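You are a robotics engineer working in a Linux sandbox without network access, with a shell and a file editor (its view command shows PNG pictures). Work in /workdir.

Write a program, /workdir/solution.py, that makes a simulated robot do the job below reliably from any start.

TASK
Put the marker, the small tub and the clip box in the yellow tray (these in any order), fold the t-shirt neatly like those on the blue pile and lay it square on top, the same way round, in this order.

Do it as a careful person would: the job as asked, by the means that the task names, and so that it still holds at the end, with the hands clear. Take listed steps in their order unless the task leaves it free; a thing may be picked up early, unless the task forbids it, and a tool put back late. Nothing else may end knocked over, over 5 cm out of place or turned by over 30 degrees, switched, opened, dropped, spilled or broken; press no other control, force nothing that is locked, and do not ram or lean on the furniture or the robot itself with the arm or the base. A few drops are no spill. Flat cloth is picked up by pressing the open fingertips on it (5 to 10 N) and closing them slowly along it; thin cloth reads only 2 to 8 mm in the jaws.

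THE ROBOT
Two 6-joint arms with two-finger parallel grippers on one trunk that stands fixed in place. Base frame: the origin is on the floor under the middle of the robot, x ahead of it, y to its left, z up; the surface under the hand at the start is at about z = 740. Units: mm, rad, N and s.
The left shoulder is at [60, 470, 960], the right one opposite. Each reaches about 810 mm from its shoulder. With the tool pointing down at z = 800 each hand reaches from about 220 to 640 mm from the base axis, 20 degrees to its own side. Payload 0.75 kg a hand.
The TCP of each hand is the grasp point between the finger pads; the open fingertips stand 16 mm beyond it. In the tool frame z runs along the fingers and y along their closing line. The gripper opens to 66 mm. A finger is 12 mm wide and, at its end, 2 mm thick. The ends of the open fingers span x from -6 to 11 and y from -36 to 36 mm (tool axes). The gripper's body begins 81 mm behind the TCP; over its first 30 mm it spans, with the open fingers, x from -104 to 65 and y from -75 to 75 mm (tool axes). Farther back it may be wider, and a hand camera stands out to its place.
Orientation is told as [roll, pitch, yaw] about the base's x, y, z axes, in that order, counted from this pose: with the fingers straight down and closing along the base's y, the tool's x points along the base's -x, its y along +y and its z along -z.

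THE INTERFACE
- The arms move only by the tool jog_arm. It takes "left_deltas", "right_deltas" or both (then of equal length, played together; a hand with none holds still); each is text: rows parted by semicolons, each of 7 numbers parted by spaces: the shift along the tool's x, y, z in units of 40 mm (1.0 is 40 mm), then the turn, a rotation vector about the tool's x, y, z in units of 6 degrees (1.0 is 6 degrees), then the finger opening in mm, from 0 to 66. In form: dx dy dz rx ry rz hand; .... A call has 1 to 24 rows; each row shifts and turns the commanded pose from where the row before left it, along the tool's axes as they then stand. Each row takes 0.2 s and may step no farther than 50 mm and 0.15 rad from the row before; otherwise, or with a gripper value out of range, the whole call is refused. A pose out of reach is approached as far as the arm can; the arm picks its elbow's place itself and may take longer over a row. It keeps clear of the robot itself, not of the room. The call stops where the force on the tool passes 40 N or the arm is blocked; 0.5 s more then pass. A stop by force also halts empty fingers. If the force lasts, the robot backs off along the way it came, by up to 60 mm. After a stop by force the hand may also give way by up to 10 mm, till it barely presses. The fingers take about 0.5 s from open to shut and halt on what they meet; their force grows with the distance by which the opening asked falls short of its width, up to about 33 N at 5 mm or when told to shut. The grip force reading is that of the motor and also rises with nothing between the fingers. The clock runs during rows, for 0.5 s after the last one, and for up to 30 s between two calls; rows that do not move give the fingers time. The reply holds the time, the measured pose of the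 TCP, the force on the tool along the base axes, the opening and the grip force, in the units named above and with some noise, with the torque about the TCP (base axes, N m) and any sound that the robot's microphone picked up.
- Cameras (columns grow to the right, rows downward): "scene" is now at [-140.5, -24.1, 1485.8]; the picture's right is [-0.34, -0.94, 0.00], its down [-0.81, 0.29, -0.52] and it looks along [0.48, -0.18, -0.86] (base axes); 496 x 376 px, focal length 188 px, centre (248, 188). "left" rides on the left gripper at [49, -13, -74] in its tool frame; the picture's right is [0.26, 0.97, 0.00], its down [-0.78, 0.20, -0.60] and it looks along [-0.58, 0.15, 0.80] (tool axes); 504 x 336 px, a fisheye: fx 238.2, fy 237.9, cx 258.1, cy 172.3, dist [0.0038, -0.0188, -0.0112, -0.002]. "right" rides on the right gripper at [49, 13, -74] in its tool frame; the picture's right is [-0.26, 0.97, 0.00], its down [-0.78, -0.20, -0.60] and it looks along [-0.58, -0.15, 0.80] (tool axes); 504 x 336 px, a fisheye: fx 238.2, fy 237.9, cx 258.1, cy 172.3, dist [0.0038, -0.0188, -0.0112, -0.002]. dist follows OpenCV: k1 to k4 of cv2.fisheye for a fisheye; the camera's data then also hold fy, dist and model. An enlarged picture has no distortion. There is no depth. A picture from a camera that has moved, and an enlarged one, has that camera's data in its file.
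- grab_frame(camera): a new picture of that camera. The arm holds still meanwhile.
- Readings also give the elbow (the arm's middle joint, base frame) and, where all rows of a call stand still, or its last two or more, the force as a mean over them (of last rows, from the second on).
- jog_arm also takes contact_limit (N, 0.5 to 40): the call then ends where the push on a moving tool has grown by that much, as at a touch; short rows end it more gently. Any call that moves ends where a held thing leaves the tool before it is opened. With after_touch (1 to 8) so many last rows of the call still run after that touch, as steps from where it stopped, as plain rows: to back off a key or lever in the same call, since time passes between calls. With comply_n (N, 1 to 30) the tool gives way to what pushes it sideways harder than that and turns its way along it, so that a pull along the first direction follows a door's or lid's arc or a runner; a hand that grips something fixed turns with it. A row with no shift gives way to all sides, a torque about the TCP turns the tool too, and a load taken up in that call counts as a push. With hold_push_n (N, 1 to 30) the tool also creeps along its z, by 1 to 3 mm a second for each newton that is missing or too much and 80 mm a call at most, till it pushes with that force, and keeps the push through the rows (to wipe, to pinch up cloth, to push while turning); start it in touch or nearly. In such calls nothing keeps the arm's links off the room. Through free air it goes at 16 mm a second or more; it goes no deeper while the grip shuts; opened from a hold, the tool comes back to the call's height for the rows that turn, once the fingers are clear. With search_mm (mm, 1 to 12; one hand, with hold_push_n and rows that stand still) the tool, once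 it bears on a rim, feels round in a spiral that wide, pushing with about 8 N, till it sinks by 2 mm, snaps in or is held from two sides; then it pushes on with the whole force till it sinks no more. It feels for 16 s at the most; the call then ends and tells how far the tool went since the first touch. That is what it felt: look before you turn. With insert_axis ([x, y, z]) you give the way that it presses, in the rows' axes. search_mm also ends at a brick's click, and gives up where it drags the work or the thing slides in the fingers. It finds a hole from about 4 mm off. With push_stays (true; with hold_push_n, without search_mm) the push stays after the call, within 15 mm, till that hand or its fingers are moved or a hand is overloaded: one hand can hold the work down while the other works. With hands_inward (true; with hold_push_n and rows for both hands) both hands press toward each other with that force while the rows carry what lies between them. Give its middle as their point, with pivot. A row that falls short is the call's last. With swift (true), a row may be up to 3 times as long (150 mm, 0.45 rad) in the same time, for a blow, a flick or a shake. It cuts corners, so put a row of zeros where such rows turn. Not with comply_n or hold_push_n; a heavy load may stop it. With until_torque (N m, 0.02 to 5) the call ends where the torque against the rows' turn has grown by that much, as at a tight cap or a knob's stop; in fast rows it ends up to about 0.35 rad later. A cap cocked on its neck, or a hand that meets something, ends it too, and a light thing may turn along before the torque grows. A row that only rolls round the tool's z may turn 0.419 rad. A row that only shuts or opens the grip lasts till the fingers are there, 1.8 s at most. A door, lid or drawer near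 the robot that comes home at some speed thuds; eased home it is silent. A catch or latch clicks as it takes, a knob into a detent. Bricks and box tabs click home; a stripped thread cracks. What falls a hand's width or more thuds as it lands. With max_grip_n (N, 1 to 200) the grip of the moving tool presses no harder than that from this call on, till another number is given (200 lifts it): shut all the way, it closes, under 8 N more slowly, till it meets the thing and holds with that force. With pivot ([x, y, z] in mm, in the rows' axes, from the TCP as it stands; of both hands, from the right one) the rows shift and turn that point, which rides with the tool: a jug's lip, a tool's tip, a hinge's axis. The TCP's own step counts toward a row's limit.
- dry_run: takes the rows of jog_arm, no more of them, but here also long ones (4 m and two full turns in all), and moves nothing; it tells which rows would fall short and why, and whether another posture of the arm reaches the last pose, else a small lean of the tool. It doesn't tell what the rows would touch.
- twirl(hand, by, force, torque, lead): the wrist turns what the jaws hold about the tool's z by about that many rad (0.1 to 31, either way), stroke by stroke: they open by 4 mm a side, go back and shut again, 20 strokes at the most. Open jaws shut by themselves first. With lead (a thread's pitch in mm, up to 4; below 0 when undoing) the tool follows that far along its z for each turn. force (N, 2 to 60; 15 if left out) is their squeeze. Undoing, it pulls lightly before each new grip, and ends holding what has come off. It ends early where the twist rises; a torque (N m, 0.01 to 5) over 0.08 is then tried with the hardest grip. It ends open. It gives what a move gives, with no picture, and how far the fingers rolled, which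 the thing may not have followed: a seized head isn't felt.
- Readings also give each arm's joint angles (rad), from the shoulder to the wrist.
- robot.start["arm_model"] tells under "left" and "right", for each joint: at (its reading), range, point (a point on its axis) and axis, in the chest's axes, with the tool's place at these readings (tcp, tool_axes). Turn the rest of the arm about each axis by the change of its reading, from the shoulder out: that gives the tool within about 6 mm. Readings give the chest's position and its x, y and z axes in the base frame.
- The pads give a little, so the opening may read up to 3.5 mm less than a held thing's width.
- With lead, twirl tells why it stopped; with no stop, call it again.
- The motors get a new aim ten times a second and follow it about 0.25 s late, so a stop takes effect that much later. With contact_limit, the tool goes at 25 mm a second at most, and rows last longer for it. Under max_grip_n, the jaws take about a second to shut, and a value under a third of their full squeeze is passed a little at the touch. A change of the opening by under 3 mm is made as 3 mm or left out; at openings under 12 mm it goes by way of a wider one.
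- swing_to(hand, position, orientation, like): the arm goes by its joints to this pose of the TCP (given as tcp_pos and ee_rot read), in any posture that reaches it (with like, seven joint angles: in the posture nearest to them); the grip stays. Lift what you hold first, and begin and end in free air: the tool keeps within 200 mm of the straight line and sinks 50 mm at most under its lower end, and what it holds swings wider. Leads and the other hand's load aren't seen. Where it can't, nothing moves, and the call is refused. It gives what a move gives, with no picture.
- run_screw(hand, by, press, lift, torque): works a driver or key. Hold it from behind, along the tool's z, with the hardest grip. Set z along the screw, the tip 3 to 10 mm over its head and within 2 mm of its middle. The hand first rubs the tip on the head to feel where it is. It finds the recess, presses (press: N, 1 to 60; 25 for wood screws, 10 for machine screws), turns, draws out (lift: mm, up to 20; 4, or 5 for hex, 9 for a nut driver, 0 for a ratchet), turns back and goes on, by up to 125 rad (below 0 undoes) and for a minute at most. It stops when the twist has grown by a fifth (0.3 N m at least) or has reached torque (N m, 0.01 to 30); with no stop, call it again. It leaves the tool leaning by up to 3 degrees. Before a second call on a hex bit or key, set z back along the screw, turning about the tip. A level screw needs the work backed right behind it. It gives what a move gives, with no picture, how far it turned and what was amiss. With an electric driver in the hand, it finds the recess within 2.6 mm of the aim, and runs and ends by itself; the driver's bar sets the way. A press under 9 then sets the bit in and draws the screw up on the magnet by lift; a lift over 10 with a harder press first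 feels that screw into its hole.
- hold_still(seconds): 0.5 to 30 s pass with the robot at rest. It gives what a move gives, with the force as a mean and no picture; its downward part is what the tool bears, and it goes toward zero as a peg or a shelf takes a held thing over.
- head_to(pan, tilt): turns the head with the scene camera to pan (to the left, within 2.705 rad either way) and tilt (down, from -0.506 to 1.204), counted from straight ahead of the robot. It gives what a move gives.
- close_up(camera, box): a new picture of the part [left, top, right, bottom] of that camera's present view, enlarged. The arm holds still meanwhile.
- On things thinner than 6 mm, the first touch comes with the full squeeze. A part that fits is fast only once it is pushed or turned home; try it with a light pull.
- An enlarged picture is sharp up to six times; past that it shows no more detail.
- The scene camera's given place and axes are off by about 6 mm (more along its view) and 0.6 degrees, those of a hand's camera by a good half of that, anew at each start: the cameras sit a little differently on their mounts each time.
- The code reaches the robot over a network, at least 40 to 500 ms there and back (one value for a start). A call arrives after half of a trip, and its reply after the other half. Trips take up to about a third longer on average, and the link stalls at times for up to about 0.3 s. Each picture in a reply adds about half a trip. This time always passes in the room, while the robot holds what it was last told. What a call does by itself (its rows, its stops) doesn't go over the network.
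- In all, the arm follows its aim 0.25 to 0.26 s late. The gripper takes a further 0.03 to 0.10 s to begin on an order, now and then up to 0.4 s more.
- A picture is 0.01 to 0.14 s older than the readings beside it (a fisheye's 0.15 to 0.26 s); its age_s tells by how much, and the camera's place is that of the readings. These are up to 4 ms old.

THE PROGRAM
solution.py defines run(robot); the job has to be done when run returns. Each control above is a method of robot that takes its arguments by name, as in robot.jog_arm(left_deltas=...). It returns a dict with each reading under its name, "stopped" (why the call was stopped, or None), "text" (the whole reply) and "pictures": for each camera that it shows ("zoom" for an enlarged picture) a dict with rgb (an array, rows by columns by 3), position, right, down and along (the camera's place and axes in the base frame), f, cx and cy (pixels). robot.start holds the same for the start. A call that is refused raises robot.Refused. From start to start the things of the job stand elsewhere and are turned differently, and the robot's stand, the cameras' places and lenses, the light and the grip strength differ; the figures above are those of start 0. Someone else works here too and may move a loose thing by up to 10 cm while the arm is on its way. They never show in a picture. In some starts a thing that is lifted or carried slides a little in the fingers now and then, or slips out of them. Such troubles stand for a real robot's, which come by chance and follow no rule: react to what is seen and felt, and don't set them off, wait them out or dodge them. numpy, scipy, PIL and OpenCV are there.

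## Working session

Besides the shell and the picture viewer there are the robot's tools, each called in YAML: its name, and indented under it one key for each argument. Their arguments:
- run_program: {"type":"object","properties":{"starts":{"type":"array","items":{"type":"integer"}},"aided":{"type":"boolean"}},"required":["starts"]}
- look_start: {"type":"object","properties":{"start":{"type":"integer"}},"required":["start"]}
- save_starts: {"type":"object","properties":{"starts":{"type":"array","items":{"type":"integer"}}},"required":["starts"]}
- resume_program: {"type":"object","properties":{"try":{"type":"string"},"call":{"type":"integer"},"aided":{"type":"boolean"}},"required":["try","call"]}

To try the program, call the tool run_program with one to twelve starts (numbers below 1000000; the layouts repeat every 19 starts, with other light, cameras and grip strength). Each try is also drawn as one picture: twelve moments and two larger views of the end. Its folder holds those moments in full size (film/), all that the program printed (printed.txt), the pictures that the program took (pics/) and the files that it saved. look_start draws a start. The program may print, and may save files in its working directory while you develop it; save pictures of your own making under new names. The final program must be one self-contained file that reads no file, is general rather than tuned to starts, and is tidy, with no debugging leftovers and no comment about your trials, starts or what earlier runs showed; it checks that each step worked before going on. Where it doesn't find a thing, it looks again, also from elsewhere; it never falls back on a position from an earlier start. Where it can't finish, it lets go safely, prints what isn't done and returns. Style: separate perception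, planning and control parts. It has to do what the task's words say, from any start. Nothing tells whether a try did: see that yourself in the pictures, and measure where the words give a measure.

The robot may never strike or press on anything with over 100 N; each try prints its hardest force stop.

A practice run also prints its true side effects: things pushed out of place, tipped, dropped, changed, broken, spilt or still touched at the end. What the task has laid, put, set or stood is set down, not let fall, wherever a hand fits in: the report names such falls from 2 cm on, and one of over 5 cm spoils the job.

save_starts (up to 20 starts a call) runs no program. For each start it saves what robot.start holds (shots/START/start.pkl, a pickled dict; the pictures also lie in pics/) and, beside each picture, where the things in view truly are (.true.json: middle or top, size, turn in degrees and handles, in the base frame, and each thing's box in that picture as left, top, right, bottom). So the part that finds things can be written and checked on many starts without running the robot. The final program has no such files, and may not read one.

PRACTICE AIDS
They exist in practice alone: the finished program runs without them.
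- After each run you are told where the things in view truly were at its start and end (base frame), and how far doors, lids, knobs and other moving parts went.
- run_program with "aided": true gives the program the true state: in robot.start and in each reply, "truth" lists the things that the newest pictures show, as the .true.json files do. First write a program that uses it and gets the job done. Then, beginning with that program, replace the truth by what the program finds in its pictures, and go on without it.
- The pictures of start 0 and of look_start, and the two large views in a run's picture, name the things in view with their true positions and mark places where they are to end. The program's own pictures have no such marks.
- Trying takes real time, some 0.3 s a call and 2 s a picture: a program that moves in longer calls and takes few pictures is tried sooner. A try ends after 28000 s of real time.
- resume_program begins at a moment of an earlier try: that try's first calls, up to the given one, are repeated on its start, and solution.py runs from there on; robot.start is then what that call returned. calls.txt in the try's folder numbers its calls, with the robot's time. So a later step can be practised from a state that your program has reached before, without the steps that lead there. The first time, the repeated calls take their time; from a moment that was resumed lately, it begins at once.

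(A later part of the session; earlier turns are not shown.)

```bash
cd /workdir && cat p/d_ctl.py
```

```text
# ---------------------------------------------------------------- control: the body

class Arm:
    """What one hand aims at, and the command that was last sent for it."""

    def __init__(self, hand):
        self.hand = hand
        self.tip, self.axes, self.yaw, self.tilt = None, None, 0.0, UPRIGHT
        self.opening = OPEN
        self.sent = None
        self.trim = (np.zeros(3), np.eye(3))


class Body:
    """Moves the hands to true places and takes pictures with true cameras."""

    ROW_TIME = 0.2
    HEAD = (-0.15, 0.85)

    def __init__(self, robot):
        self.robot, self.state = robot, robot.start
        self.calibration = Calibration()
        self.arms = {hand: Arm(hand) for hand in HANDS}
        self.scene = None
        for hand in HANDS:
            self.adopt(hand)

    # readings

    def reading(self, hand):
        axes = Rotation.from_euler('xyz', self.state[hand + '_ee_rot']).as_matrix() @ TOOL_DOWN
        return vec(*self.state[hand + '_tcp_pos']), axes

    def pose(self, hand):
        """The true fingertips and tool axes."""
        tcp, axes = self.reading(hand)
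        matrix, shift = self.calibration.tool_error(hand, tcp, axes)
        return matrix @ (tcp + TCP_TO_TIP * axes[:, 2]) + shift, matrix @ axes

    def tip(self, hand):
        return self.pose(hand)[0]

    def width(self, hand):
        return self.state[hand + '_gripper_width']

    # pictures

    def look(self, centre, radius):
        """An enlarged scene picture of the table round centre."""
        if self.scene is None:
            self.state = self.robot.head_to(pan=self.HEAD[0], tilt=self.HEAD[1])
            self.scene = Camera(self.robot.grab_frame(camera='scene')['pictures']['scene'])
        point = centre if len(centre) == 3 else at(centre)
        size = vec(*self.scene.rgb.shape[1::-1])
        half = np.minimum(self.scene.focal[0] * radius / self.scene.local(point)[2] * size / size[0], size / 2)
        middle = np.clip(self.scene.project(point), half, size - half)
        reply = self.robot.close_up(camera='scene', box=[int(v) for v in (*(middle - half), *(middle + half))])
        return Camera(reply['pictures']['zoom']).remounted(self.calibration.scene)

    def survey(self):
        return [self.look((560, y), 380) for y in (300, -100, -480, -780)]

    def look_from(self, hand):
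        camera = Camera(self.robot.grab_frame(camera=hand)['pictures'][hand]).remounted(self.calibration.mount[hand])
        return camera.carried(*self.calibration.tool_error(hand, *self.reading(hand)))

    # motion

    def command(self, hand, tip, axes):
        """The pose to send, so that the soft arm comes to rest with its fingertips at tip."""
        tcp = tip - TCP_TO_TIP * axes[:, 2]
        matrix, shift = self.calibration.tool_error(hand, tcp, axes)
        sag = 0.02 * max(norm(tcp[:2] - SHOULDER[hand][:2]) - 280, 0)
        trim = self.arms[hand].trim
        return matrix.T @ (tcp - shift) + vec(0, 0, sag) + trim[0], trim[1] @ matrix.T @ axes

    def adopt(self, hand, turned=True):
        """Takes the place where the hand has got to as its aim and its command."""
        arm = self.arms[hand]
        tcp, axes = self.reading(hand)
        arm.tip, true_axes = self.pose(hand)
        arm.sent = (tcp, axes if turned else arm.sent[1])
        arm.trim = (np.zeros(3), np.eye(3) if turned else arm.trim[1])
        if turned:
            arm.axes, (arm.yaw, arm.tilt) = true_axes, yaw_and_tilt(true_axes, arm.yaw)

    def send(self, rows, **options):
        """rows: for each hand a list of (tcp, axes, opening).  Tells whether all of them ran."""
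        for first in range(0, len(next(iter(rows.values()))), 24):
            texts, turning = {}, {}
            for hand, track in rows.items():
                arm, lines = self.arms[hand], []
                turning[hand] = norm(spin_of(arm.sent[1].T @ track[first:first + 24][-1][1])) > 2
                for tcp, axes, opening in track[first:first + 24]:
                    step = arm.sent[1].T @ (tcp - arm.sent[0]) / 40, spin_of(arm.sent[1].T @ axes) / 6
                    lines.append(' '.join(f'{v:.5f}' for v in (*step[0], *step[1], opening)))
                    arm.sent, arm.opening = (tcp, axes), opening
                texts[hand + '_deltas'] = ';'.join(lines)
            self.state = self.robot.jog_arm(**texts, **options)
            if self.state['stopped']:
                for hand in rows:
                    self.adopt(hand, turning[hand] or 'measured' in self.state['stopped'])
                return False
            short = [hand for hand in rows if f'{hand} hand out of reach' in self.state['text']]
            if 'hold_push_n' not in options and not self.resync(short):
                for hand in rows:
                    self.adopt(hand)
                return False
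        return True

    def move(self, paths, speed=240.0, opening=None, exact=False, **options):
        """paths: for each hand equally many way points (tip, yaw, tilt); yaw and tilt may be left out.
        Unless they are exact, the hands lean as the reach needs it."""
        swift = speed > 245 and not options
        longest, widest = (145.0, 25.0) if swift else (48.0, 8.3)
        rows = {hand: [] for hand in paths}
        for points in zip(*paths.values()):
            last = {hand: rows[hand][-1] if rows[hand] else self.arms[hand].sent for hand in paths}
            legs = {hand: self.leg(hand, last[hand], exact, *point) for hand, point in zip(paths, points)}
            count = int(np.ceil(max(leg[0] for leg in legs.values()) / (speed * self.ROW_TIME) + 1e-6))
            while True:
                tracks = {hand: [leg[1](k / count) for k in range(1, count + 1)] for hand, leg in legs.items()}
                excess = 0.0
                for hand, track in tracks.items():
                    poses = [last[hand]] + track
                    for a, b in zip(poses, poses[1:]):
                        excess = max(excess, norm(b[0] - a[0]) / longest, norm(spin_of(a[1].T @ b[1])) / widest)
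                if excess <= 1:
                    break
                if count > 200:
                    raise Failure('no smooth path for the hands')
                count = int(np.ceil(count * excess))
            for hand, track in tracks.items():
                rows[hand] += [(*pose, self.arms[hand].opening if opening is None else opening) for pose in track]
        return self.send(rows, **(dict(swift=True) if swift else options))

    def leg(self, hand, last, exact, tip, yaw=None, tilt=None):
        """Makes the way point the hand's aim; gives the way's length and the command along it."""
        arm = self.arms[hand]
        start = vec(*arm.tip, arm.yaw, *arm.tilt)
        end = vec(*tip, arm.yaw if yaw is None else yaw, *(arm.tilt if tilt is None else tilt))

        def pose(aim):
            return aim[:3], tool_axes(aim[3], aim[4:]) if exact else tool_pose(hand, aim[:3], aim[3], aim[4:])

        def along(part):
            tcp, axes = self.command(hand, *pose(start + (end - start) * part))
            return tcp + leftover[0] * (1 - part), spin(leftover[1] * (1 - part)) @ axes

        first = self.command(hand, *pose(start))
        leftover = last[0] - first[0], spin_of(last[1] @ first[1].T)
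        (arm.tip, arm.axes), arm.yaw, arm.tilt = pose(end), end[3], end[4:]
        return norm(end[:3] - start[:3]), along

    def shift(self, hands, by, **options):
        return self.move({hand: [(self.arms[hand].tip + by,)] for hand in hands}, **options)

    def settle(self, hands, within=3.0, tries=2):
        """Trims the commands until the hands stand where they aim."""
        for _ in range(tries):
            off = []
            for hand in hands:
                arm = self.arms[hand]
                tip, axes = self.pose(hand)
                turn = spin_of(arm.axes @ axes.T)
                if norm(arm.tip - tip) > within or norm(turn) > 0.5 * within:
                    arm.trim = (limited(arm.trim[0] + arm.tip - tip, 30),
                                spin(limited(spin_of(spin(turn) @ arm.trim[1]), 4)))
                    off.append(hand)
            if not off:
                return
            self.shift(off, np.zeros(3))

    def resync(self, hands, posture=None):
        """Sends the pose anew as a whole, since pressing or falling short leaves the robot's own command unknown.
        Tells whether the robot took it."""
        taken = True
        for hand in hands:
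            tcp, axes = self.arms[hand].sent
            orientation = Rotation.from_matrix(axes @ TOOL_DOWN).as_euler('xyz')
            try:
                self.state = self.robot.swing_to(hand=hand, position=tcp.tolist(), orientation=orientation.tolist(),
                                                 like=posture or self.state[hand + '_joint angles'])
            except self.robot.Refused:
                self.adopt(hand)
                taken = False
        return taken

    def swing(self, hand, tip, yaw):
        """Goes by the joints, into the posture with the elbow up and the forearm unrolled."""
        arm = self.arms[hand]
        arm.tip, arm.yaw, arm.tilt, arm.trim = tip, yaw, UPRIGHT, (np.zeros(3), np.eye(3))
        arm.axes = tool_pose(hand, tip, yaw)
        arm.sent = self.command(hand, tip, arm.axes)
        self.resync([hand], [float(-SIDE[hand] * np.radians(azimuth(hand, tip))), 0.0, 0.0, 1.4, 0.0, 1.6, 0.0])

    def fingers(self, hands, openings, **options):
        """Rows that stand still, one for each opening."""
        done = self.send({hand: [(*self.arms[hand].sent, float(w)) for w in openings] for hand in hands}, **options)
        if done and 'hold_push_n' in options:
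            for hand in hands:
                self.adopt(hand, turned=False)
        return done

    def down(self, hands):
        """Straight down, in the tools' axes."""
        return unit(sum(self.arms[hand].axes.T @ vec(0, 0, -1) for hand in hands)).tolist()

    def drag(self, starts, ends, height, opening):
        """Presses the fingertips on what lies at that height at the starts, and draws it to the ends."""
        hands = list(starts)
        self.move({hand: [hold.above(height + 130)] for hand, hold in starts.items()}, speed=500, opening=opening)
        self.move({hand: [hold.above(height + 26)] for hand, hold in starts.items()})
        self.settle(hands)
        self.move({hand: [hold.above(height - 1)] for hand, hold in starts.items()}, speed=100)
        self.fingers(hands, [opening] * 4, hold_push_n=8, insert_axis=self.down(hands))
        if all(abs(self.tip(hand)[2] - TABLE - height) < 14 for hand in hands):
            self.move({hand: [(at(hold.xy, self.arms[hand].tip[2] - TABLE), hold.yaw)] for hand, hold in ends.items()},
                      speed=120, hold_push_n=8, insert_axis=self.down(hands))
        for hand in hands:
            self.adopt(hand, turned=False)
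        self.shift(hands, vec(0, 0, 120))
        self.resync(hands)

    # hands out of the way, calibration

    def park(self, aside=()):
        """Takes the hands out of the camera's way; those named go beside the trunk."""
        rests = {hand: (vec(130, 720 * SIDE[hand], 1070), 50 * SIDE[hand]) if hand in aside
                 else (vec(340, 480 * SIDE[hand], 980), 0) for hand in HANDS}
        away = {hand: [(*rest, UPRIGHT)] for hand, rest in rests.items() if norm(self.tip(hand) - rest[0]) > 40}
        if away:
            self.move(away, speed=600)
        for hand in away:
            if norm(self.tip(hand) - rests[hand][0]) > 60:
                self.swing(hand, *rests[hand])

    def calibrate(self):
        """Looks at the table with all three cameras; the stands are (x, y, z, yaw, lean) of the left hand."""
        stands = [(350, 400, 985, 0, 0), (550, 300, 985, 50, 0), (550, 300, 985, -70, 0), (570, 170, 985, -35, 25),
                  (330, 150, 985, -30, 0), (450, 300, 940, 0, -20), (650, 400, 965, 0, 20)]
        for hand in HANDS:
            self.swing(hand, vec(130, 720 * SIDE[hand], 1070), 50 * SIDE[hand])
        views, shots = self.survey(), []
        for lower in (0, 40):
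            for x, y, z, yaw, lean in stands:
                tips = {hand: vec(x, y * SIDE[hand], z - lower) for hand in HANDS}
                self.move({hand: [(tip, yaw * SIDE[hand], lean * toward(azimuth(hand, tip)))] for hand, tip in tips.items()}, speed=400)
                self.fingers(HANDS, [OPEN] * 2)
                shots += [(hand, *self.reading(hand), self.look_from(hand)) for hand in HANDS]
            if self.calibration.solve(views, shots):
                return self.park()
        raise Failure('the cameras do not agree on where the table is')
```

```bash
cd /workdir && cat p/e_steps.py
```

```text
# ---------------------------------------------------------------- control: the tray and the small things

class Tidying:
    """Fills the tray, and slides it out of the shirt's way and back."""

    def __init__(self, body):
        self.body = body
        self.home = None

    def find(self, kind, near=(520, 180), radius=450):
        """Looks with the scene camera, then with the hands out of its way, then with the left hand's camera."""
        body = self.body
        frame = locate(kind, body.look(near, radius))
        if frame:
            return frame
        body.shift([LEFT], vec(0, 0, max(TABLE + 150 - body.tip(LEFT)[2], 0)))
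        body.park(aside=[LEFT])
        for xy in ((480, 200), (700, 380), (650, -50)):
            frame = frame or locate(kind, body.look(xy, 400))
        for xy in ((420, 250), (600, 300), (600, 100), (420, 50)):
            if not frame:
                body.move({LEFT: [(at(xy, 260), -30, UPRIGHT)]}, speed=400)
                frame = locate(kind, body.look_from(LEFT))
        if not frame:
            raise Failure(f'the {kind.name} is not to be seen')
        return frame

    def hover(self, item, frame, others):
        """Follows the thing from above until it has lain still for two looks; gives the grasp."""
        body, still = self.body, 0
        grasp = plan_grasp(item, frame, others)
        body.move({LEFT: [grasp.above(160)]}, speed=500, opening=item.opening)
        for _ in range(8):
            body.move({LEFT: [grasp.above(80)]})
            body.settle([LEFT], within=4)
            seen = locate(item.kind, body.look_from(LEFT)) or self.find(item.kind)
            still = still + 1 if seen.near(frame, 4 if still else 10, 180 if item.kind is TUB else 8, 180) else 0
            if not still:
                grasp = plan_grasp(item, seen, others)
            else:
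                grasp = replace(grasp, xy=grasp.xy + seen.origin - frame.origin)
            frame = seen
            if still == 2:
                break
        return grasp

    def holds(self, item):
        return abs(self.body.width(LEFT) - item.width) < 7

    def put_in(self, item, frame, others):
        """One try; whether it worked shows at the next look."""
        body = self.body
        grasp = self.hover(item, frame, others)
        if body.move({LEFT: [grasp.above(55), grasp.above(item.height)]}, speed=100):
            body.fingers([LEFT], [0], max_grip_n=15)
        height = body.tip(LEFT)[2] - TABLE
        if self.holds(item) and body.move({LEFT: [grasp.above(height + 80)]}, speed=150):
            goal = grasp
            with suppress(Failure):
                goal = plan_set_down(item, grasp, self.find(TRAY))
            if self.holds(item) and body.move({LEFT: [goal.above(height + 75)]}, speed=200) and self.holds(item):
                body.move({LEFT: [goal.above(height + 40)]})
                body.settle([LEFT])
                body.move({LEFT: [goal.above(height + TRAY_FLOOR - 2)]}, speed=60)
        self.release()

    def release(self):
        body = self.body
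        body.fingers([LEFT], [min(body.width(LEFT) + 14, OPEN)] * 2)
        arm = body.arms[LEFT]
        body.move({LEFT: [(arm.tip - 25 * arm.axes[:, 2],), (at(arm.tip - 25 * arm.axes[:, 2], 140),)]})
        body.park()

    def fill(self):
        for rounds_left in range(7, -1, -1):
            camera = self.body.look((520, 180), 450)
            places = {kind: locate(kind, camera) or self.find(kind) for kind in (TRAY, TUB, BOX, MARKER)}
            outside = [item for item in ITEMS if not lies_in(places[TRAY], item.kind, places[item.kind])]
            if not outside:
                return
            if rounds_left:
                frame = places.pop(outside[0].kind)
                self.put_in(outside[0], frame, places.items())
        raise Failure(f'the {outside[0].kind.name} could not be put in the tray')

    def slide(self, goal):
        """Takes the tray by its left wall and slides it to the goal."""
        body = self.body
        for tries_left in range(4, -1, -1):
            tray = self.find(TRAY, self.find(TRAY).origin, 250)
            if tray.near(goal, 12, 5, 180):
                return
            if not tries_left:
                raise Failure('the tray does not go to its place')
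            yaw = wrap(tray.angle - 45, 180) + 45
            handle = Frame(tray.origin, yaw).place(TRAY_HANDLE)
            body.move({LEFT: [(at(handle, 130), yaw, UPRIGHT)]}, speed=400, opening=30)
            body.move({LEFT: [(at(handle, 60),)]})
            body.settle([LEFT])
            if body.move({LEFT: [(at(handle, 12),)]}, speed=100):
                body.fingers([LEFT], [0], max_grip_n=200)
                if 1 < body.width(LEFT) < 7:
                    body.move({LEFT: [(at(goal.place(TRAY_HANDLE), 14), goal.angle)]}, speed=120)
                    body.settle([LEFT], within=5, tries=1)
            self.release()

    def clear_away(self):
        self.home = self.find(TRAY)
        self.slide(TRAY_ASIDE)

    def put_back(self):
        if not self.home:
            return
        way = np.linspace(TRAY_ASIDE.origin, self.home.origin, 30)
        if is_blue(TABLE_MAP.view([self.body.look((520, 180), 450)]))[tuple(TABLE_MAP.cell(way).T[::-1].astype(int))].sum() > 2:
            raise Failure('the t-shirt lies in its way')
        self.slide(self.home)


# ---------------------------------------------------------------- control: the pile

class Pile:
    """Keeps track of the pile by the print on top of it, draws it between the hands and pushes it back."""

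    def __init__(self, body):
        self.body = body
        self.home = self.frame = None
        self.print_height, self.from_print = PILE_HEIGHT - 5, ((0, PILE_LENGTH / 2), 0.0)

    def prints(self, cameras):
        return find_prints(TABLE_MAP, TABLE_MAP.view(cameras, TABLE + self.print_height))

    def candidates(self, cameras):
        frames = [frame.moved(*self.from_print) for frame in self.prints(cameras)]
        return [frame for frame in frames if abs(wrap(frame.angle)) < 60]

    def find(self, near=None):
        """The pile's frame, with its origin in the middle."""
        body = self.body
        body.park(aside=[RIGHT] if near is None or near[1] < -400 else [])
        found = [] if near is None else self.candidates([body.look(near, 320)])
        if not found:
            body.park(aside=HANDS)
            found = self.candidates(body.survey())
        if not found:
            raise Failure('the pile is not to be seen')
        self.frame = min(found, key=lambda frame: frame.origin[1])
        self.home = self.home or self.frame
        return self.frame

    def covered_by(self, shirt, height):
        """From now on the pile is known by the print of the shirt that lies on it."""
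        self.print_height, self.from_print = height, (shirt.local(self.frame.origin), self.frame.angle - shirt.angle)

    def footprint(self, margin):
        return np.all(abs(self.frame.local(TABLE_MAP.xy)) < vec(PILE_HALF, PILE_LENGTH / 2) + margin, -1)

    def fetch(self):
        self.find(self.frame.origin)
        for tries in range(5):
            if self.frame.near(PILE_BETWEEN, *((15, 4) if tries < 2 else (25, 8))):
                return
            if tries < 4:
                both = self.frame.near(PILE_BETWEEN, 70, 45)
                grips = {LEFT: (90, 110), RIGHT: (-60, -70)} if both else {RIGHT: (106, 45)}
                self.body.drag(*plan_drawing(self.frame, PILE_BETWEEN, grips), PILE_HEIGHT, 20 if both else OPEN)
                self.find(PILE_BETWEEN.origin)
        raise Failure('the pile does not come between the hands')

    def push(self, hand, path):
        body = self.body

        def pose(frame, back, height):
            return at(frame.place((back, 0)), height), frame.angle - 90, -28 * frame.axes[0]

        body.move({hand: [pose(path[0], 50, 180)]}, speed=500, opening=OPEN)
        body.move({hand: [pose(path[0], 42, 45)]})
        body.settle([hand], within=4)
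        if body.move({hand: [pose(path[0], 40, 12)]}, speed=100):
            body.settle([hand], tries=1)
            body.move({hand: [pose(frame, 0, 13) for frame in path]}, speed=110)
        arm = body.arms[hand]
        body.move({hand: [(arm.tip + vec(*path[-1].axes[0] * 30, 8),), (arm.tip + vec(*path[-1].axes[0] * 45, 180),)]})

    def put_back(self):
        if not self.home:
            return
        self.find(self.frame.origin)
        for _ in range(6):
            left_of_home = self.home.local(self.frame.origin)[0]
            if left_of_home < 12:
                break
            hand = LEFT if self.frame.origin[1] > -215 else RIGHT
            path, end = plan_push(self.frame, self.home, self.frame.origin[1] + 270 if hand == LEFT else 1000)
            self.push(hand, path)
            self.find(end.origin)
        if not self.frame.near(self.home, 40, 22):
            raise Failure('the pile is not back in its place')


# ---------------------------------------------------------------- control: the shirt

class Folding:
    """Shakes the shirt out, folds it across and lays it on the pile."""

    def __init__(self, body, pile):
        self.body, self.pile = body, pile

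    def see(self, height, angle=None):
        """The cloth, and the shirt's frame if it lies face up and smooth with its collar toward about that angle."""
        body = self.body
        body.park()
        rgb = TABLE_MAP.view([body.look((500, y), 420) for y in (-300, 250)], TABLE + height)
        cloth = Cloth(TABLE_MAP, rgb, self.pile.footprint(25))
        for rough in find_prints(TABLE_MAP, rgb) if angle else []:
            if abs(wrap(rough.angle - angle)) < 35:
                shirt, share = cloth.fit(NECK, Frame(rough.origin, angle + wrap(rough.angle - angle)))
                if share > 0.5:
                    return cloth, shirt
        return cloth, None

    def pinch(self, holds, enough, onward=None, clear=28, opening=56):
        """Pinches the cloth up at the holds.  A hand that gets less than enough between its fingers tries again,
        by onward farther on.  Gives the holds as they were taken."""
        body, holds, hands = self.body, dict(holds), list(holds)
        push = 10
        body.move({hand: [hold.above(110)] for hand, hold in holds.items()}, speed=500, opening=opening)
        for tries_left in (2, 1, 0):
            body.move({hand: [holds[hand].above(clear)] for hand in hands}, opening=opening)
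            body.settle(hands)
            body.move({hand: [holds[hand].above(2)] for hand in hands}, speed=100)
            pressing = dict(hold_push_n=push, insert_axis=body.down(hands))
            for _ in range(3):
                before = {hand: body.tip(hand)[2] for hand in hands}
                body.fingers(hands, [opening] * 3, **pressing)
                if all(body.state[hand + '_force'][2] > 0.6 * push or before[hand] - body.tip(hand)[2] < 1.5 for hand in hands):
                    break
            body.fingers(hands, [0, 0], max_grip_n=200, **pressing)
            hands = [hand for hand in hands if body.width(hand) < enough[hand]]
            if not hands or not tries_left:
                break
            opening, push = max(opening, 62), 12
            body.fingers(hands, [opening] * 2)
            body.shift(hands, vec(0, 0, clear), speed=80)
            body.resync(hands)
            for hand in hands:
                holds[hand] = replace(holds[hand], xy=holds[hand].xy + (onward or {}).get(hand, 0))
        body.shift(HANDS, vec(0, 0, LIFT), speed=80)
        body.resync(HANDS)
        self.check_hold()
        return holds

    def check_hold(self):
        if min(self.body.width(hand) for hand in HANDS) < 1.2:
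            raise Mishap('the t-shirt is not in both hands')

    def carry(self, paths, speed, exact=True):
        done = self.body.move(paths, speed=speed, exact=exact)
        self.check_hold()
        if not done:
            raise Mishap('the hands were stopped with the t-shirt')

    def let_go(self, opening, away=(0, 0)):
        body = self.body
        body.fingers(HANDS, [opening] * 2)
        body.move({hand: [(body.arms[hand].tip + vec(*away, 50),), (body.arms[hand].tip + vec(*away, 70) * 2,)] for hand in HANDS},
                  speed=200)

    def put_down(self):
        """Lays whatever the hands still hold on the table."""
        body = self.body
        for hand in HANDS:
            if body.width(hand) < 1.2:
                body.fingers([hand], [40])
                body.shift([hand], vec(0, 0, max(TABLE + 200 - body.tip(hand)[2], 0)))
        holding = [hand for hand in HANDS if body.arms[hand].opening == 0]
        if holding:
            middle = np.mean([body.tip(hand) for hand in holding], 0)
            body.shift(holding, vec(np.clip(middle[0], 450, 520) - middle[0], 0, 0))
            floor = 90 if self.pile.frame and self.pile.frame.origin[1] > -450 else 40
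            body.shift(holding, vec(0, 0, TABLE + floor - min(body.tip(hand)[2] for hand in holding)), speed=150)
            body.fingers(holding, [40] * 2)
            body.shift(holding, vec(0, 0, 140))

    def shake_out(self):
        holds = self.pinch(plan_shaking_holds(self.see(4)[0]), {LEFT: 1.5, RIGHT: 1.5}, clear=35)
        for paths, speed in zip(plan_shaking(holds), (400, 240, 240)):
            self.carry(paths, speed, exact=False)
        self.let_go(40, (-8, 0))

    def smooth(self):
        """Draws the wrinkles out of the open shirt; gives its frame and the line of its hem."""
        for tries_left in (2, 1, 0):
            cloth, shirt = self.see(4, 100)
            if not shirt:
                break
            hem = cloth.lower_edge(shirt)
            shorter_side = min(SMOOTHING_LINES, key=hem)
            lack = SHIRT_LENGTH - hem(shorter_side)
            if -25 < lack < (SMOOTH if tries_left else 70):
                return shirt, hem
            if not tries_left or not 0 < lack < 130:
                break
            self.body.drag(*plan_smoothing(shirt, hem, shorter_side), 4, 50)
        raise Mishap('the t-shirt does not lie open and smooth')

    def fold_across(self, shirt, hem):
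        turn, draw = plan_cross_fold(self.pinch(plan_cross_holds(shirt, hem), {LEFT: 2.8, RIGHT: 2.8}))
        self.carry(turn, 220)
        self.body.fingers(HANDS, [0] * 2)
        self.carry(draw, 170)
        self.let_go(22)
        self.see_folded()

    def see_folded(self):
        """The frame of the cross-folded shirt and its length."""
        cloth, shirt = self.see(12, 180)
        if shirt:
            fold = cloth.lower_edge(shirt)(0)
            if abs(fold - PILE_LENGTH) < 50:
                return shirt, fold
        raise Mishap('the t-shirt is not folded across')

    def lay_on_pile(self):
        body, pile = self.body, self.pile
        shirt, fold = self.see_folded()
        holds = self.pinch(plan_side_holds(shirt, fold), {LEFT: 2.6, RIGHT: 5.0}, {RIGHT: 18 * shirt.axes[1]})
        turn, lay = plan_laying(shirt, fold, holds, pile.frame)
        self.carry(turn, 200)
        body.fingers(HANDS, [0] * 3)
        self.carry(lay, 155)
        self.let_go(22, 10 * pile.frame.axes[0])
        body.park()
        height = PILE_HEIGHT + 20
        rgb = TABLE_MAP.view([body.look(at(pile.frame.origin, height), 320)], TABLE + height)
        for laid in find_prints(TABLE_MAP, rgb):
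            pile.covered_by(laid, height)
            if pile.frame.near(laid.moved((0, PILE_LENGTH / 2)), 30, 10):
                return
        raise Failure('the t-shirt does not lie square on the pile')

    def run(self):
        for tries_left in (2, 1, 0):
            try:
                self.shake_out()
                self.fold_across(*self.smooth())
                break
            except Mishap:
                if not tries_left:
                    raise
                self.put_down()
        self.pile.fetch()
        self.lay_on_pile()


# ---------------------------------------------------------------- control: the job

def run(robot):
    body = Body(robot)
    tidying, pile = Tidying(body), Pile(body)
    folding = Folding(body, pile)

    def attempt(what, *steps):
        try:
            for step in steps:
                step()
            return True
        except (Failure, robot.Refused) as trouble:
            print(f'Not done: {what} ({trouble}).')
            with suppress(Failure, robot.Refused):
                folding.put_down()
                body.park()
            return False

    if attempt('the three things are not all in the tray, and the t-shirt is not folded', body.calibrate, tidying.fill):
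        attempt('the t-shirt is not folded neatly on the pile', pile.find, tidying.clear_away, folding.run)
        attempt('the pile is not where it stood', pile.put_back)
        attempt('the filled tray is not where it stood', tidying.put_back, tidying.fill)
```

```bash
cd /workdir && cat p/b1_things.py p/c1_things.py p/x_dbg.py p/x_var.py; cat mk.sh tmp/sum.sh tmp/tab.py tmp/t_roll.py tmp/t_fr4.py
```

```text
# ---------------------------------------------------------------- perception: the tray and the small things

@dataclass(frozen=True)
class Kind:
    """A thing known by the hue of its coloured part: a block with round corners, longest along u."""
    name: str
    hues: tuple
    size: tuple
    corner: float
    heights: tuple

    def coloured(self, rgb):
        hue, saturation, value = channels(cv2.cvtColor(rgb.astype(np.float32), cv2.COLOR_RGB2HSV))
        return ((hue - self.hues[0]) % 360 < self.hues[1] - self.hues[0]) & (saturation > 0.62) & (value > 30)

    def distance(self, frame, xy):
        """How far the points lie outside the thing."""
        beyond = abs(frame.local(xy)) - vec(*self.size) / 2 + self.corner
        return norm(np.maximum(beyond, 0)) + np.minimum(beyond.max(-1), 0) - self.corner

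    def extent(self, frame, eye, level):
        """How far the thing, seen from eye against the level, extends in each of the compass directions."""
        own = abs(COMPASS @ frame.axes.T) @ (vec(*self.size) / 2 - self.corner) + self.corner
        scales = (eye[2] - level) / (eye[2] - TABLE - vec(*self.heights))
        return COMPASS @ eye[:2] + np.outer(scales, COMPASS @ (frame.origin - eye[:2]) + own).max(0)


COMPASS = toward(np.arange(0.0, 360.0, 10.0)).T
TRAY = Kind('tray', (33, 58), (220, 150), 10, (2, 30))
TUB = Kind('small tub', (100, 165), (50, 50), 25, (36, 47))
BOX = Kind('clip box', (9, 31), (70, 45), 1, (1, 28))
MARKER = Kind('marker', (-15, 8), (118, 14), 3, (3, 16))


def locate(kind, camera):
    """The frame of the thing in this picture, or None."""
    grid, level = Map((TABLE_FRONT - 30, TABLE_BACK), (-350, TABLE_LEFT + 50), 1.0), TABLE + np.mean(kind.heights)
    layers, covered = grid.sample(camera, np.dstack([kind.coloured(camera.rgb), is_dark(camera.rgb)]).astype(np.float32), level)
    hidden = cv2.dilate((~covered | (layers[..., 1] > 0.5)).astype(np.uint8), np.ones((7, 7)))
    mask = cv2.morphologyEx((covered & (layers[..., 0] > 0.5)).astype(np.uint8), cv2.MORPH_OPEN, np.ones((3, 3)))
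    best, least = None, 5.0
    for blob in blobs(cv2.morphologyEx(mask, cv2.MORPH_CLOSE, np.ones((9, 9))), 0.25 * np.prod(kind.size))[:3]:
        points = outline(grid, blob)
        outermost = points[np.argmax(points @ COMPASS.T, 0)]
        extent, cut_off = np.sum(outermost * COMPASS, 1) + 0.5, grid.read(hidden, outermost) > 0.5

        def misfit(values):
            x, y, angle, swell = values
            excess = kind.extent(Frame((x, y), angle), camera.position, level) + swell - extent
            return np.r_[np.where(cut_off & (excess > 0), 0.03 * excess, excess), swell, swell]

        middle, long_way, _ = main_axis(grid.xy[blob])
        fit = least_squares(misfit, vec(*middle, long_way + 90, 0), loss='cauchy', f_scale=2.5)
        error = np.percentile(abs(fit.fun), 70) + 0.5 * abs(fit.x[3])
        if error < least and cut_off.mean() < 0.6:
            best, least = Frame(fit.x[:2], wrap(fit.x[2], 180)), error
    return best


# ---------------------------------------------------------------- planning: the tray and the small things

@dataclass(frozen=True)
class Item:
    """How a small thing is taken: its width, the fingertips' height, the jaws' opening, the turns from its length
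    and the shifts along it that a grasp may have, and its place (u, v) in the tray."""
    kind: Kind
    width: float
    height: float
    opening: float
    turns: tuple
    shifts: tuple
    slot: tuple
    rolls: bool = False


ITEMS = (Item(TUB, 49, 16, 66, tuple(range(-90, 90, 10)), (0,), (55, 25)),
         Item(BOX, 44, 6, 64, (0, -8, 8), (0, -12, 12), (-45, 22)),
         Item(MARKER, 17, 4, 42, (0, -10, 10, -20, 20, -30, 30), (0, -15, 15, -30, 30, -45, 45), (0, -40), rolls=True))
TRAY_FLOOR = 4.0
TRAY_HANDLE = (108, 0)
TRAY_ASIDE = Frame((795, 460), 90)


@dataclass(frozen=True)
class Grasp:
    """shift is the grasp's distance from the thing's middle along the yaw; lean is (ahead, to the left)."""
    xy: np.ndarray
    yaw: float
    shift: float
    lean: np.ndarray

    def above(self, height):
        return at(self.xy, height), self.yaw, self.lean[0] * toward(self.yaw) + self.lean[1] * toward(self.yaw + 90)


def plan_grasp(item, frame, others):
    """The grasp of the left hand that is within reach, leans least and keeps clear of the others (kind, frame)."""
    leans = np.stack(np.meshgrid(np.arange(-45.0, 46), np.arange(-40.0, 41)), -1).reshape(-1, 2)
    outward, best = azimuth(LEFT, frame.origin), (np.inf, None)
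    for turn in item.turns:
        yaw = outward + wrap(frame.angle - 90 + turn - outward, 180)
        axes = np.array([toward(yaw), toward(yaw + 90)])
        for shift in item.shifts:
            xy = frame.place((shift, 0))
            fingers = xy + np.outer([-1, 1], axes[1]) * (item.opening / 2 + 4)
            crowding = sum(np.maximum(12 - kind.distance(other, fingers), 0).sum() for kind, other in others)
            beyond, straight, stretched = strain(LEFT, at(xy, item.height), leans @ axes)
            costs = (3 * beyond + straight + stretched + abs(leans) @ (0.05, 0.15 if item.rolls else 0.4) + 2 * crowding
                     + 0.1 * abs(shift) + (0.01 * abs(yaw - outward) if item.kind is TUB else 0.2 * abs(turn)))
            k = np.argmin(costs)
            if costs[k] < best[0] and beyond[k] < 25:
                best = costs[k], Grasp(xy, yaw, np.copysign(shift, (xy - frame.origin) @ axes[0]), leans[k])
    if best[1] is None:
        raise Failure(f'the {item.kind.name} is out of reach')
    return best[1]


def plan_set_down(item, grasp, tray):
    """The hand's pose that sets the thing level in its place in the tray."""
    slot = tray.place(item.slot)
    if item.kind is TUB:
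        yaw = grasp.yaw + azimuth(LEFT, slot) - azimuth(LEFT, grasp.xy)
    else:
        yaw = grasp.yaw + wrap(tray.angle - 90 - grasp.yaw, 180)
    return Grasp(slot + grasp.shift * toward(yaw), yaw, grasp.shift, grasp.lean * (1, not item.rolls))


def lies_in(tray, kind, frame):
    ends = frame.place(np.outer([-1, 1], ((kind.size[0] - kind.size[1]) / 2, 0)))
    return TRAY.distance(tray, ends).max() < 4 - kind.size[1] / 2

import time, pickle, os
IDS={0: [354.1, 222.8, 1072.1, 329.2, -130.4, 1048.8], 1: [305.0, 737.0, 983.3, 329.9, -128.7, 998.6], 2: [450.2, 300.6, 998.9, 283.9, -59.3, 1045.0], 3: [367.2, 200.7, 1031.5, 277.9, -83.5, 1074.4], 4: [417.5, 282.0, 1011.6, 330.4, -127.6, 1036.7], 5: [369.7, 194.3, 1008.8, 335.3, -113.4, 996.2], 6: [356.6, 218.8, 1002.2, 281.6, -70.2, 1080.9], 7: [385.3, 249.2, 1050.6, 282.7, -64.9, 1040.4], 8: [260.1, 128.5, 1080.5, 341.7, -92.0, 995.2], 9: [378.4, 177.3, 1003.9, 341.7, -93.5, 1040.7], 10: [356.9, 217.4, 1002.0, 279.7, -76.4, 1082.1], 11: [301.1, 187.9, 1089.4, 337.8, -105.3, 1031.4], 12: [359.2, 214.0, 1019.8, 341.0, -95.0, 1002.4], 13: [307.2, 177.3, 1090.3, 282.4, -65.7, 1086.2], 14: [358.5, 216.1, 993.2, 344.2, -82.5, 996.6], 15: [362.2, 208.7, 1004.9, 335.0, -114.7, 1001.7], 16: [406.9, 212.5, 993.4, 343.2, -87.0, 1009.6], 17: [354.7, 221.9, 1019.4, 278.6, -80.2, 1084.8], 18: [300.9, 744.0, 1068.7, 333.3, -119.1, 985.3]}
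import builtins
_LOG=open('log.txt','w'); _T0=time.time(); _N=[0]
np.set_printoptions(precision=1,suppress=True,linewidth=200)
def log(*a): builtins.print(*a,file=_LOG,flush=True)
def start_id(robot):
    v=np.array(robot.start['left_tcp_pos']+robot.start['right_tcp_pos'])
    return min(IDS,key=lambda i:np.linalg.norm(v-IDS[i]))
_send=Body.send
def _logged(s,rows,**o):
    ok=_send(s,rows,**o); r=s.state
    ex=[l for l in r['text'].split('\n') if 'reach' in l or 'sound' in l or 'heard' in l]
    log(f"  #{s.robot.n} t={r['t']:.1f} r={time.time()-_T0:.0f} n={len(next(iter(rows.values())))}",{k:v for k,v in o.items()},*[f"{h[0].upper()}{s.tip(h).round()} e{(s.tip(h)-s.arms[h].tip).round()} a{spin_of(s.pose(h)[1]@s.arms[h].axes.T).round()} F{np.round(r[h+'_force'])} w{s.width(h)}" for h in rows],r['stopped'] or '',*ex)
    return ok
Body.send=_logged
class Spy:
    def __init__(s,r): s.r=r; s.truth=r.start.get('truth'); s.n=0
    def __getattr__(s,k):
        f=getattr(s.r,k)
        if k in('start','Refused'): return f
        def g(**kw):
            s.n+=1; o=f(**kw)
            if k in('grab_frame','close_up'): s.truth=o.get('truth')
            return o
        return g
_init=Body.__init__
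Body.__init__=lambda s,r:_init(s,Spy(r))
def truth(b,name,key='centre'):
    for t in b.robot.truth or []:
        if t['name']==name and key in t: return t
def save(name,obj):
    _N[0]+=1; fn=f'm{_N[0]:02d}_{name}'
    if isinstance(obj,np.ndarray): cv2.imwrite(fn+'.png',obj[:,:,::-1])
    else: pickle.dump(obj,open(fn+'.pkl','wb'))
def note(b,name):
    log('##',name,'call',b.robot.n,'t',b.state['t'],'real',round(time.time()-_T0))
def show(x):
    if isinstance(x,Frame): return f'F({x.origin[0]:.0f},{x.origin[1]:.0f};{x.angle:.1f})'
    if isinstance(x,(tuple,list)): return '('+', '.join(map(show,x))+')'
    if isinstance(x,dict): return '{'+', '.join(f'{k}:{show(v)}' for k,v in x.items())+'}'
    if isinstance(x,(Kind,)): return x.name
    if isinstance(x,Item): return x.kind.name
    if isinstance(x,float): return f'{x:.1f}'
    if isinstance(x,np.poly1d): return 'hem'+str(x(vec(-180,0,190)).round())
    if isinstance(x,Hold): return f'H({x.xy[0]:.0f},{x.xy[1]:.0f};{x.yaw:.0f};{x.tilt.round()})'
    return str(x)[:90]
def trace(cls,name,after=None,args=True):
    f=getattr(cls,name)
    def g(s,*a,**k):
        b=getattr(s,'body',s); note(b,f'{cls.__name__}.{name} '+(show(a) if args else ''))
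        try: o=f(s,*a,**k)
        except Exception as e:
            log('!!',cls.__name__,name,repr(e)); raise
        log('=>',name,show(o))
        if after: after(s,b,o,*a)
        return o
    setattr(cls,name,g)
_look=Body.look; LOOKS=[]
def _keep(s,c,r):
    cam=_look(s,c,r); LOOKS.append(dict(cam=cam.__dict__,truth=s.robot.truth)); return cam
Body.look=_keep
def piles(b):
    P=sorted([t for t in b.robot.truth or [] if t['name'].startswith('folded')],key=lambda t:-t['centre'][2])
    log('PILE',[(t['centre'],t['yaw']+90) for t in P])
def _seen(s,b,o,*a):
    save('see',LOOKS[-2:]); 
    if DRAW: save('top',WIDE.view([as_cam(l) for l in LOOKS[-2:]],TABLE+a[0]))
def as_cam(l):
    c=object.__new__(Camera); c.__dict__.update(l['cam']); return c
WIDE=Map((170,940),(-640,560),1.5); DRAW=True
def _piled(s,b,o,*a): piles(b); save('pile',LOOKS[-1])
trace(Body,'calibrate',lambda s,b,o:save('cal',(b.calibration.scene,b.calibration.arm,b.calibration.mount)))
for n in 'find hover fill slide'.split(): trace(Tidying,n)
trace(Tidying,'put_in',args=False)
trace(Pile,'find',_piled); trace(Body,'drag')
for n in 'push put_back'.split(): trace(Pile,n)
trace(Folding,'see',_seen)
for n in 'pinch shake_out smooth fold_across see_folded put_down lay_on_pile'.split(): trace(Folding,n)
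_covered=Pile.covered_by
def _cov(s,shirt,h):
    save('final',LOOKS[-1]); log('LAID',show(shirt),'print in pile frame',s.frame.local(shirt.origin)+vec(0,186),round(shirt.angle-s.frame.angle,1)); _covered(s,shirt,h)
Pile.covered_by=_cov
_run=run
def run(robot):
    if 'variant' in globals(): variant(start_id(robot))
    _run(robot); log('END',round(time.time()-_T0))
V={}
def variant(st):
    V.update(high=st%2,opening=(56,64)[st//2%2]); log('VARIANT',st,V)
def plan_laying(shirt, fold, holds, pile):
    middle = np.mean([hold.xy for hold in holds.values()], 0)
    level, turn = shirt.local(middle)[1] - fold / 2 - 16, (pile.angle - shirt.angle) % 360
    def over_pile(*places): return [(pile.place((u, level)), turn, PILE_HEIGHT + height) for u, height in places]
    if V['high']: first=[(middle + (0, 30), 10, 250), ((425, 110), 50, 470), ((380, 55), 100, 500), ((395, 25), 140, 520)]+over_pile((100, 500))
    else: first=[(middle + (0, 30), 10, 250), ((430, 100), 50, 430), ((380, 40), 100, 445), ((400, 20), 140, 470)]+over_pile((110, 470))
    return carrying(holds, first, over_pile((-50, 330), (-185, 305),(-165, 245), (-135, 180), (-70, 130), (15, 85), (90, 52), (121, 32)), stretch=1.02)
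_pinch=Folding.pinch
def pinch(s,holds,enough,onward=None,**k):
    if onward: k['opening']=V['opening']
    return _pinch(s,holds,enough,onward,**k)
Folding.pinch=pinch
_carry=Folding.carry
def carry(s,paths,speed,**k):
    _carry(s,paths,speed,**k)
    if speed==200:
        b=s.body; b.look(at(np.mean([b.tip(x) for x in HANDS],0),230),380); save('phang',LOOKS[-1]['cam']['rgb'])
Folding.carry=carry
#!/bin/bash
cd /workdir/p; cat "$@" > ../solution.py; python3 -c "import ast;ast.parse(open('../solution.py').read())"
#!/bin/bash
for d in $(ls -d runs/$1_start* | sort -V); do echo "== $d"; grep "VARIANT\|^!!\|=> smooth\|=> see_folded\|=> pinch\|## Body.drag\|LAID\|stopped\|reach" $d/log.txt | sed "s/'insert_axis': \[[^]]*\]//; s/ a\[[^]]*\]//g; s/(the readings.*//; s/out of reach, approached as far as the arm can//" | uniq | cut -c1-${2:-200}; done
import sys; sys.path.insert(0,'.')
from meas import *
def num(s): return np.array([float(x) for x in re.findall(r'-?\d+\.?\d*',s)])
for run in sys.argv[1:]:
  for d in sorted(glob.glob(f'runs/{run}*'),key=lambda d:int(re.findall(r'start(\d+)',d)[0])):
    s=re.findall(r'start(\d+)',d)[0]
    f=glob.glob(d+'/m*_final.pkl')
    if not f: continue
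    c,T=cam(f[-1]); t=[t for t in T if t['name']=='work t-shirt'][0]
    last=[x for x in sorted(glob.glob(d+'/m*_pile.pkl')) if x<f[-1]][-1]
    P=[t for t in T if t['name'].startswith('folded') and t['centre'][2]>760] or [t for t in cam(last)[1] if t['name'].startswith('folded')]
    p=max(P,key=lambda t:t['centre'][2])
    fr=Frame(p['centre'][:2],p['yaw']+90); fr=Frame(fr.place((0,-186)),fr.angle)
    L=open(d+'/log.txt').read(); var=re.findall(r'VARIANT \d+ (.*)',L); L=L[L.rindex('## Folding.lay_on_pile'):]; L=L[:L.index('LAID')]
    sf=num(re.findall(r'=> see_folded (.*)',L)[0]); sh=Frame(sf[:2],sf[2])
    rows=[l for l in L.split('\n') if l.startswith('  #') and 'L[' in l and 'R[' in l]
    def hand(l,h): m=re.search(' '+h+r'(\[.*?\]).*? w([\d.]+)',l); return num(m[1]),float(m[2])
    pin=[l for l in rows if 'max_grip' in l][0]; held=[l for l in rows if hand(l,'R')[1]<15 and hand(l,'L')[1]<15]
    print(run,s,var[0].replace("'",'') if var else '','fold',round(sf[3]),'pinchR',sh.local(hand(pin,'R')[0]).round(),hand(pin,'R')[1],hand(held[-1],'R')[1],'L',hand(pin,'L')[1],hand(held[-1],'L')[1],'endR',fr.local(hand(held[-1],'R')[0]).round(),hand(held[-1],'R')[0][2]-779,'endL',fr.local(hand(held[-1],'L')[0]).round(),hand(held[-1],'L')[0][2]-779,
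      'neck',fr.local(t['neck']).round(),'FL',fr.local(t['corners'][2]).round(),'NL',fr.local(t['corners'][3]).round(),'own',fr.local(t['own_corners'][0]).round(),fr.local(t['own_corners'][3]).round())
g={'__name__':'builtins'}
for f in 'a_base b_see b1_things b2_cloth c_plan c1_things c2_shirt'.split(): exec(open(f'p/{f}.py').read(),g)
globals().update(g)
sh=Frame((215,215),180); h=plan_side_holds(sh,375)
for pile in (PILE_BETWEEN,Frame((428,-170),-20),Frame((430,-200),-30)):
    turn,lay=plan_laying(sh,375,h,pile)
    print(pile.origin,pile.angle)
    for l,r in zip(lay[LEFT],lay[RIGHT]):
        print(*[f"{pile.local(p[0]).round()} h{p[0][2]-779:.0f} tilt(u,v){(p[2]@pile.axes.T).round()} over{overreach(hd,p[0],tool_axes(p[1],p[2])[None])[0]:.0f}" for hd,p in ((LEFT,l),(RIGHT,r))],sep='   |   ')
import sys; sys.path.insert(0,'.')
from meas import *
def ascam(l):
    c=object.__new__(Camera); c.__dict__.update(l['cam']); return c
ims=[];lab=[]
for run in sys.argv[1:]:
  for d in sorted(glob.glob(f'runs/{run}*'),key=lambda d:int(re.findall(r'start(\d+)',d)[0])):
    T=open(d+'/log.txt').read()
    calls=re.findall(r'## Folding.see \((.*?)\)',T)
    for f,a in list(zip(sorted(glob.glob(d+'/m*_see.pkl')),calls))[::-1]:
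        if '180' not in a: continue
        L=pickle.load(open(f,'rb')); rgb=TABLE_MAP.view([ascam(l) for l in L],748)
        t=[t for t in L[-1]['truth'] if t['name']=='work t-shirt'][0]
        for r in find_prints(TABLE_MAP,rgb):
            if abs(wrap(r.angle-180))<35:
                U,V,s=(450,-290),(-30,430),1.2
                im=np.maximum(framed(ascam(L[1]),r,748,U,V,s),framed(ascam(L[0]),r,748,U,V,s)); im=np.clip(255*(im/255.)**0.7,0,255).astype(np.uint8); o=im.copy()
                px=lambda uv:(int((U[0]-uv[0])/s),int((uv[1]-V[0])/s))
                for u in (-250,-143,0,143,250): cv2.line(o,px((u,-30)),px((u,430)),(0,0,255),1)
                for v in (0,372): cv2.line(o,px((370,v)),px((-370,v)),(0,0,255),1)
                im=cv2.addWeighted(o,.5,im,.5,0)
                for c in t['own_corners']+[t['neck']]: cv2.circle(im,px(r.local(c)),4,(0,255,255),-1)
                ims.append(im); lab.append(d[5:]); print(d,r.local(t['own_corners']).round().tolist())
        break
cv2.imwrite('tmp/a.png',sheet(ims,3,lab))
```

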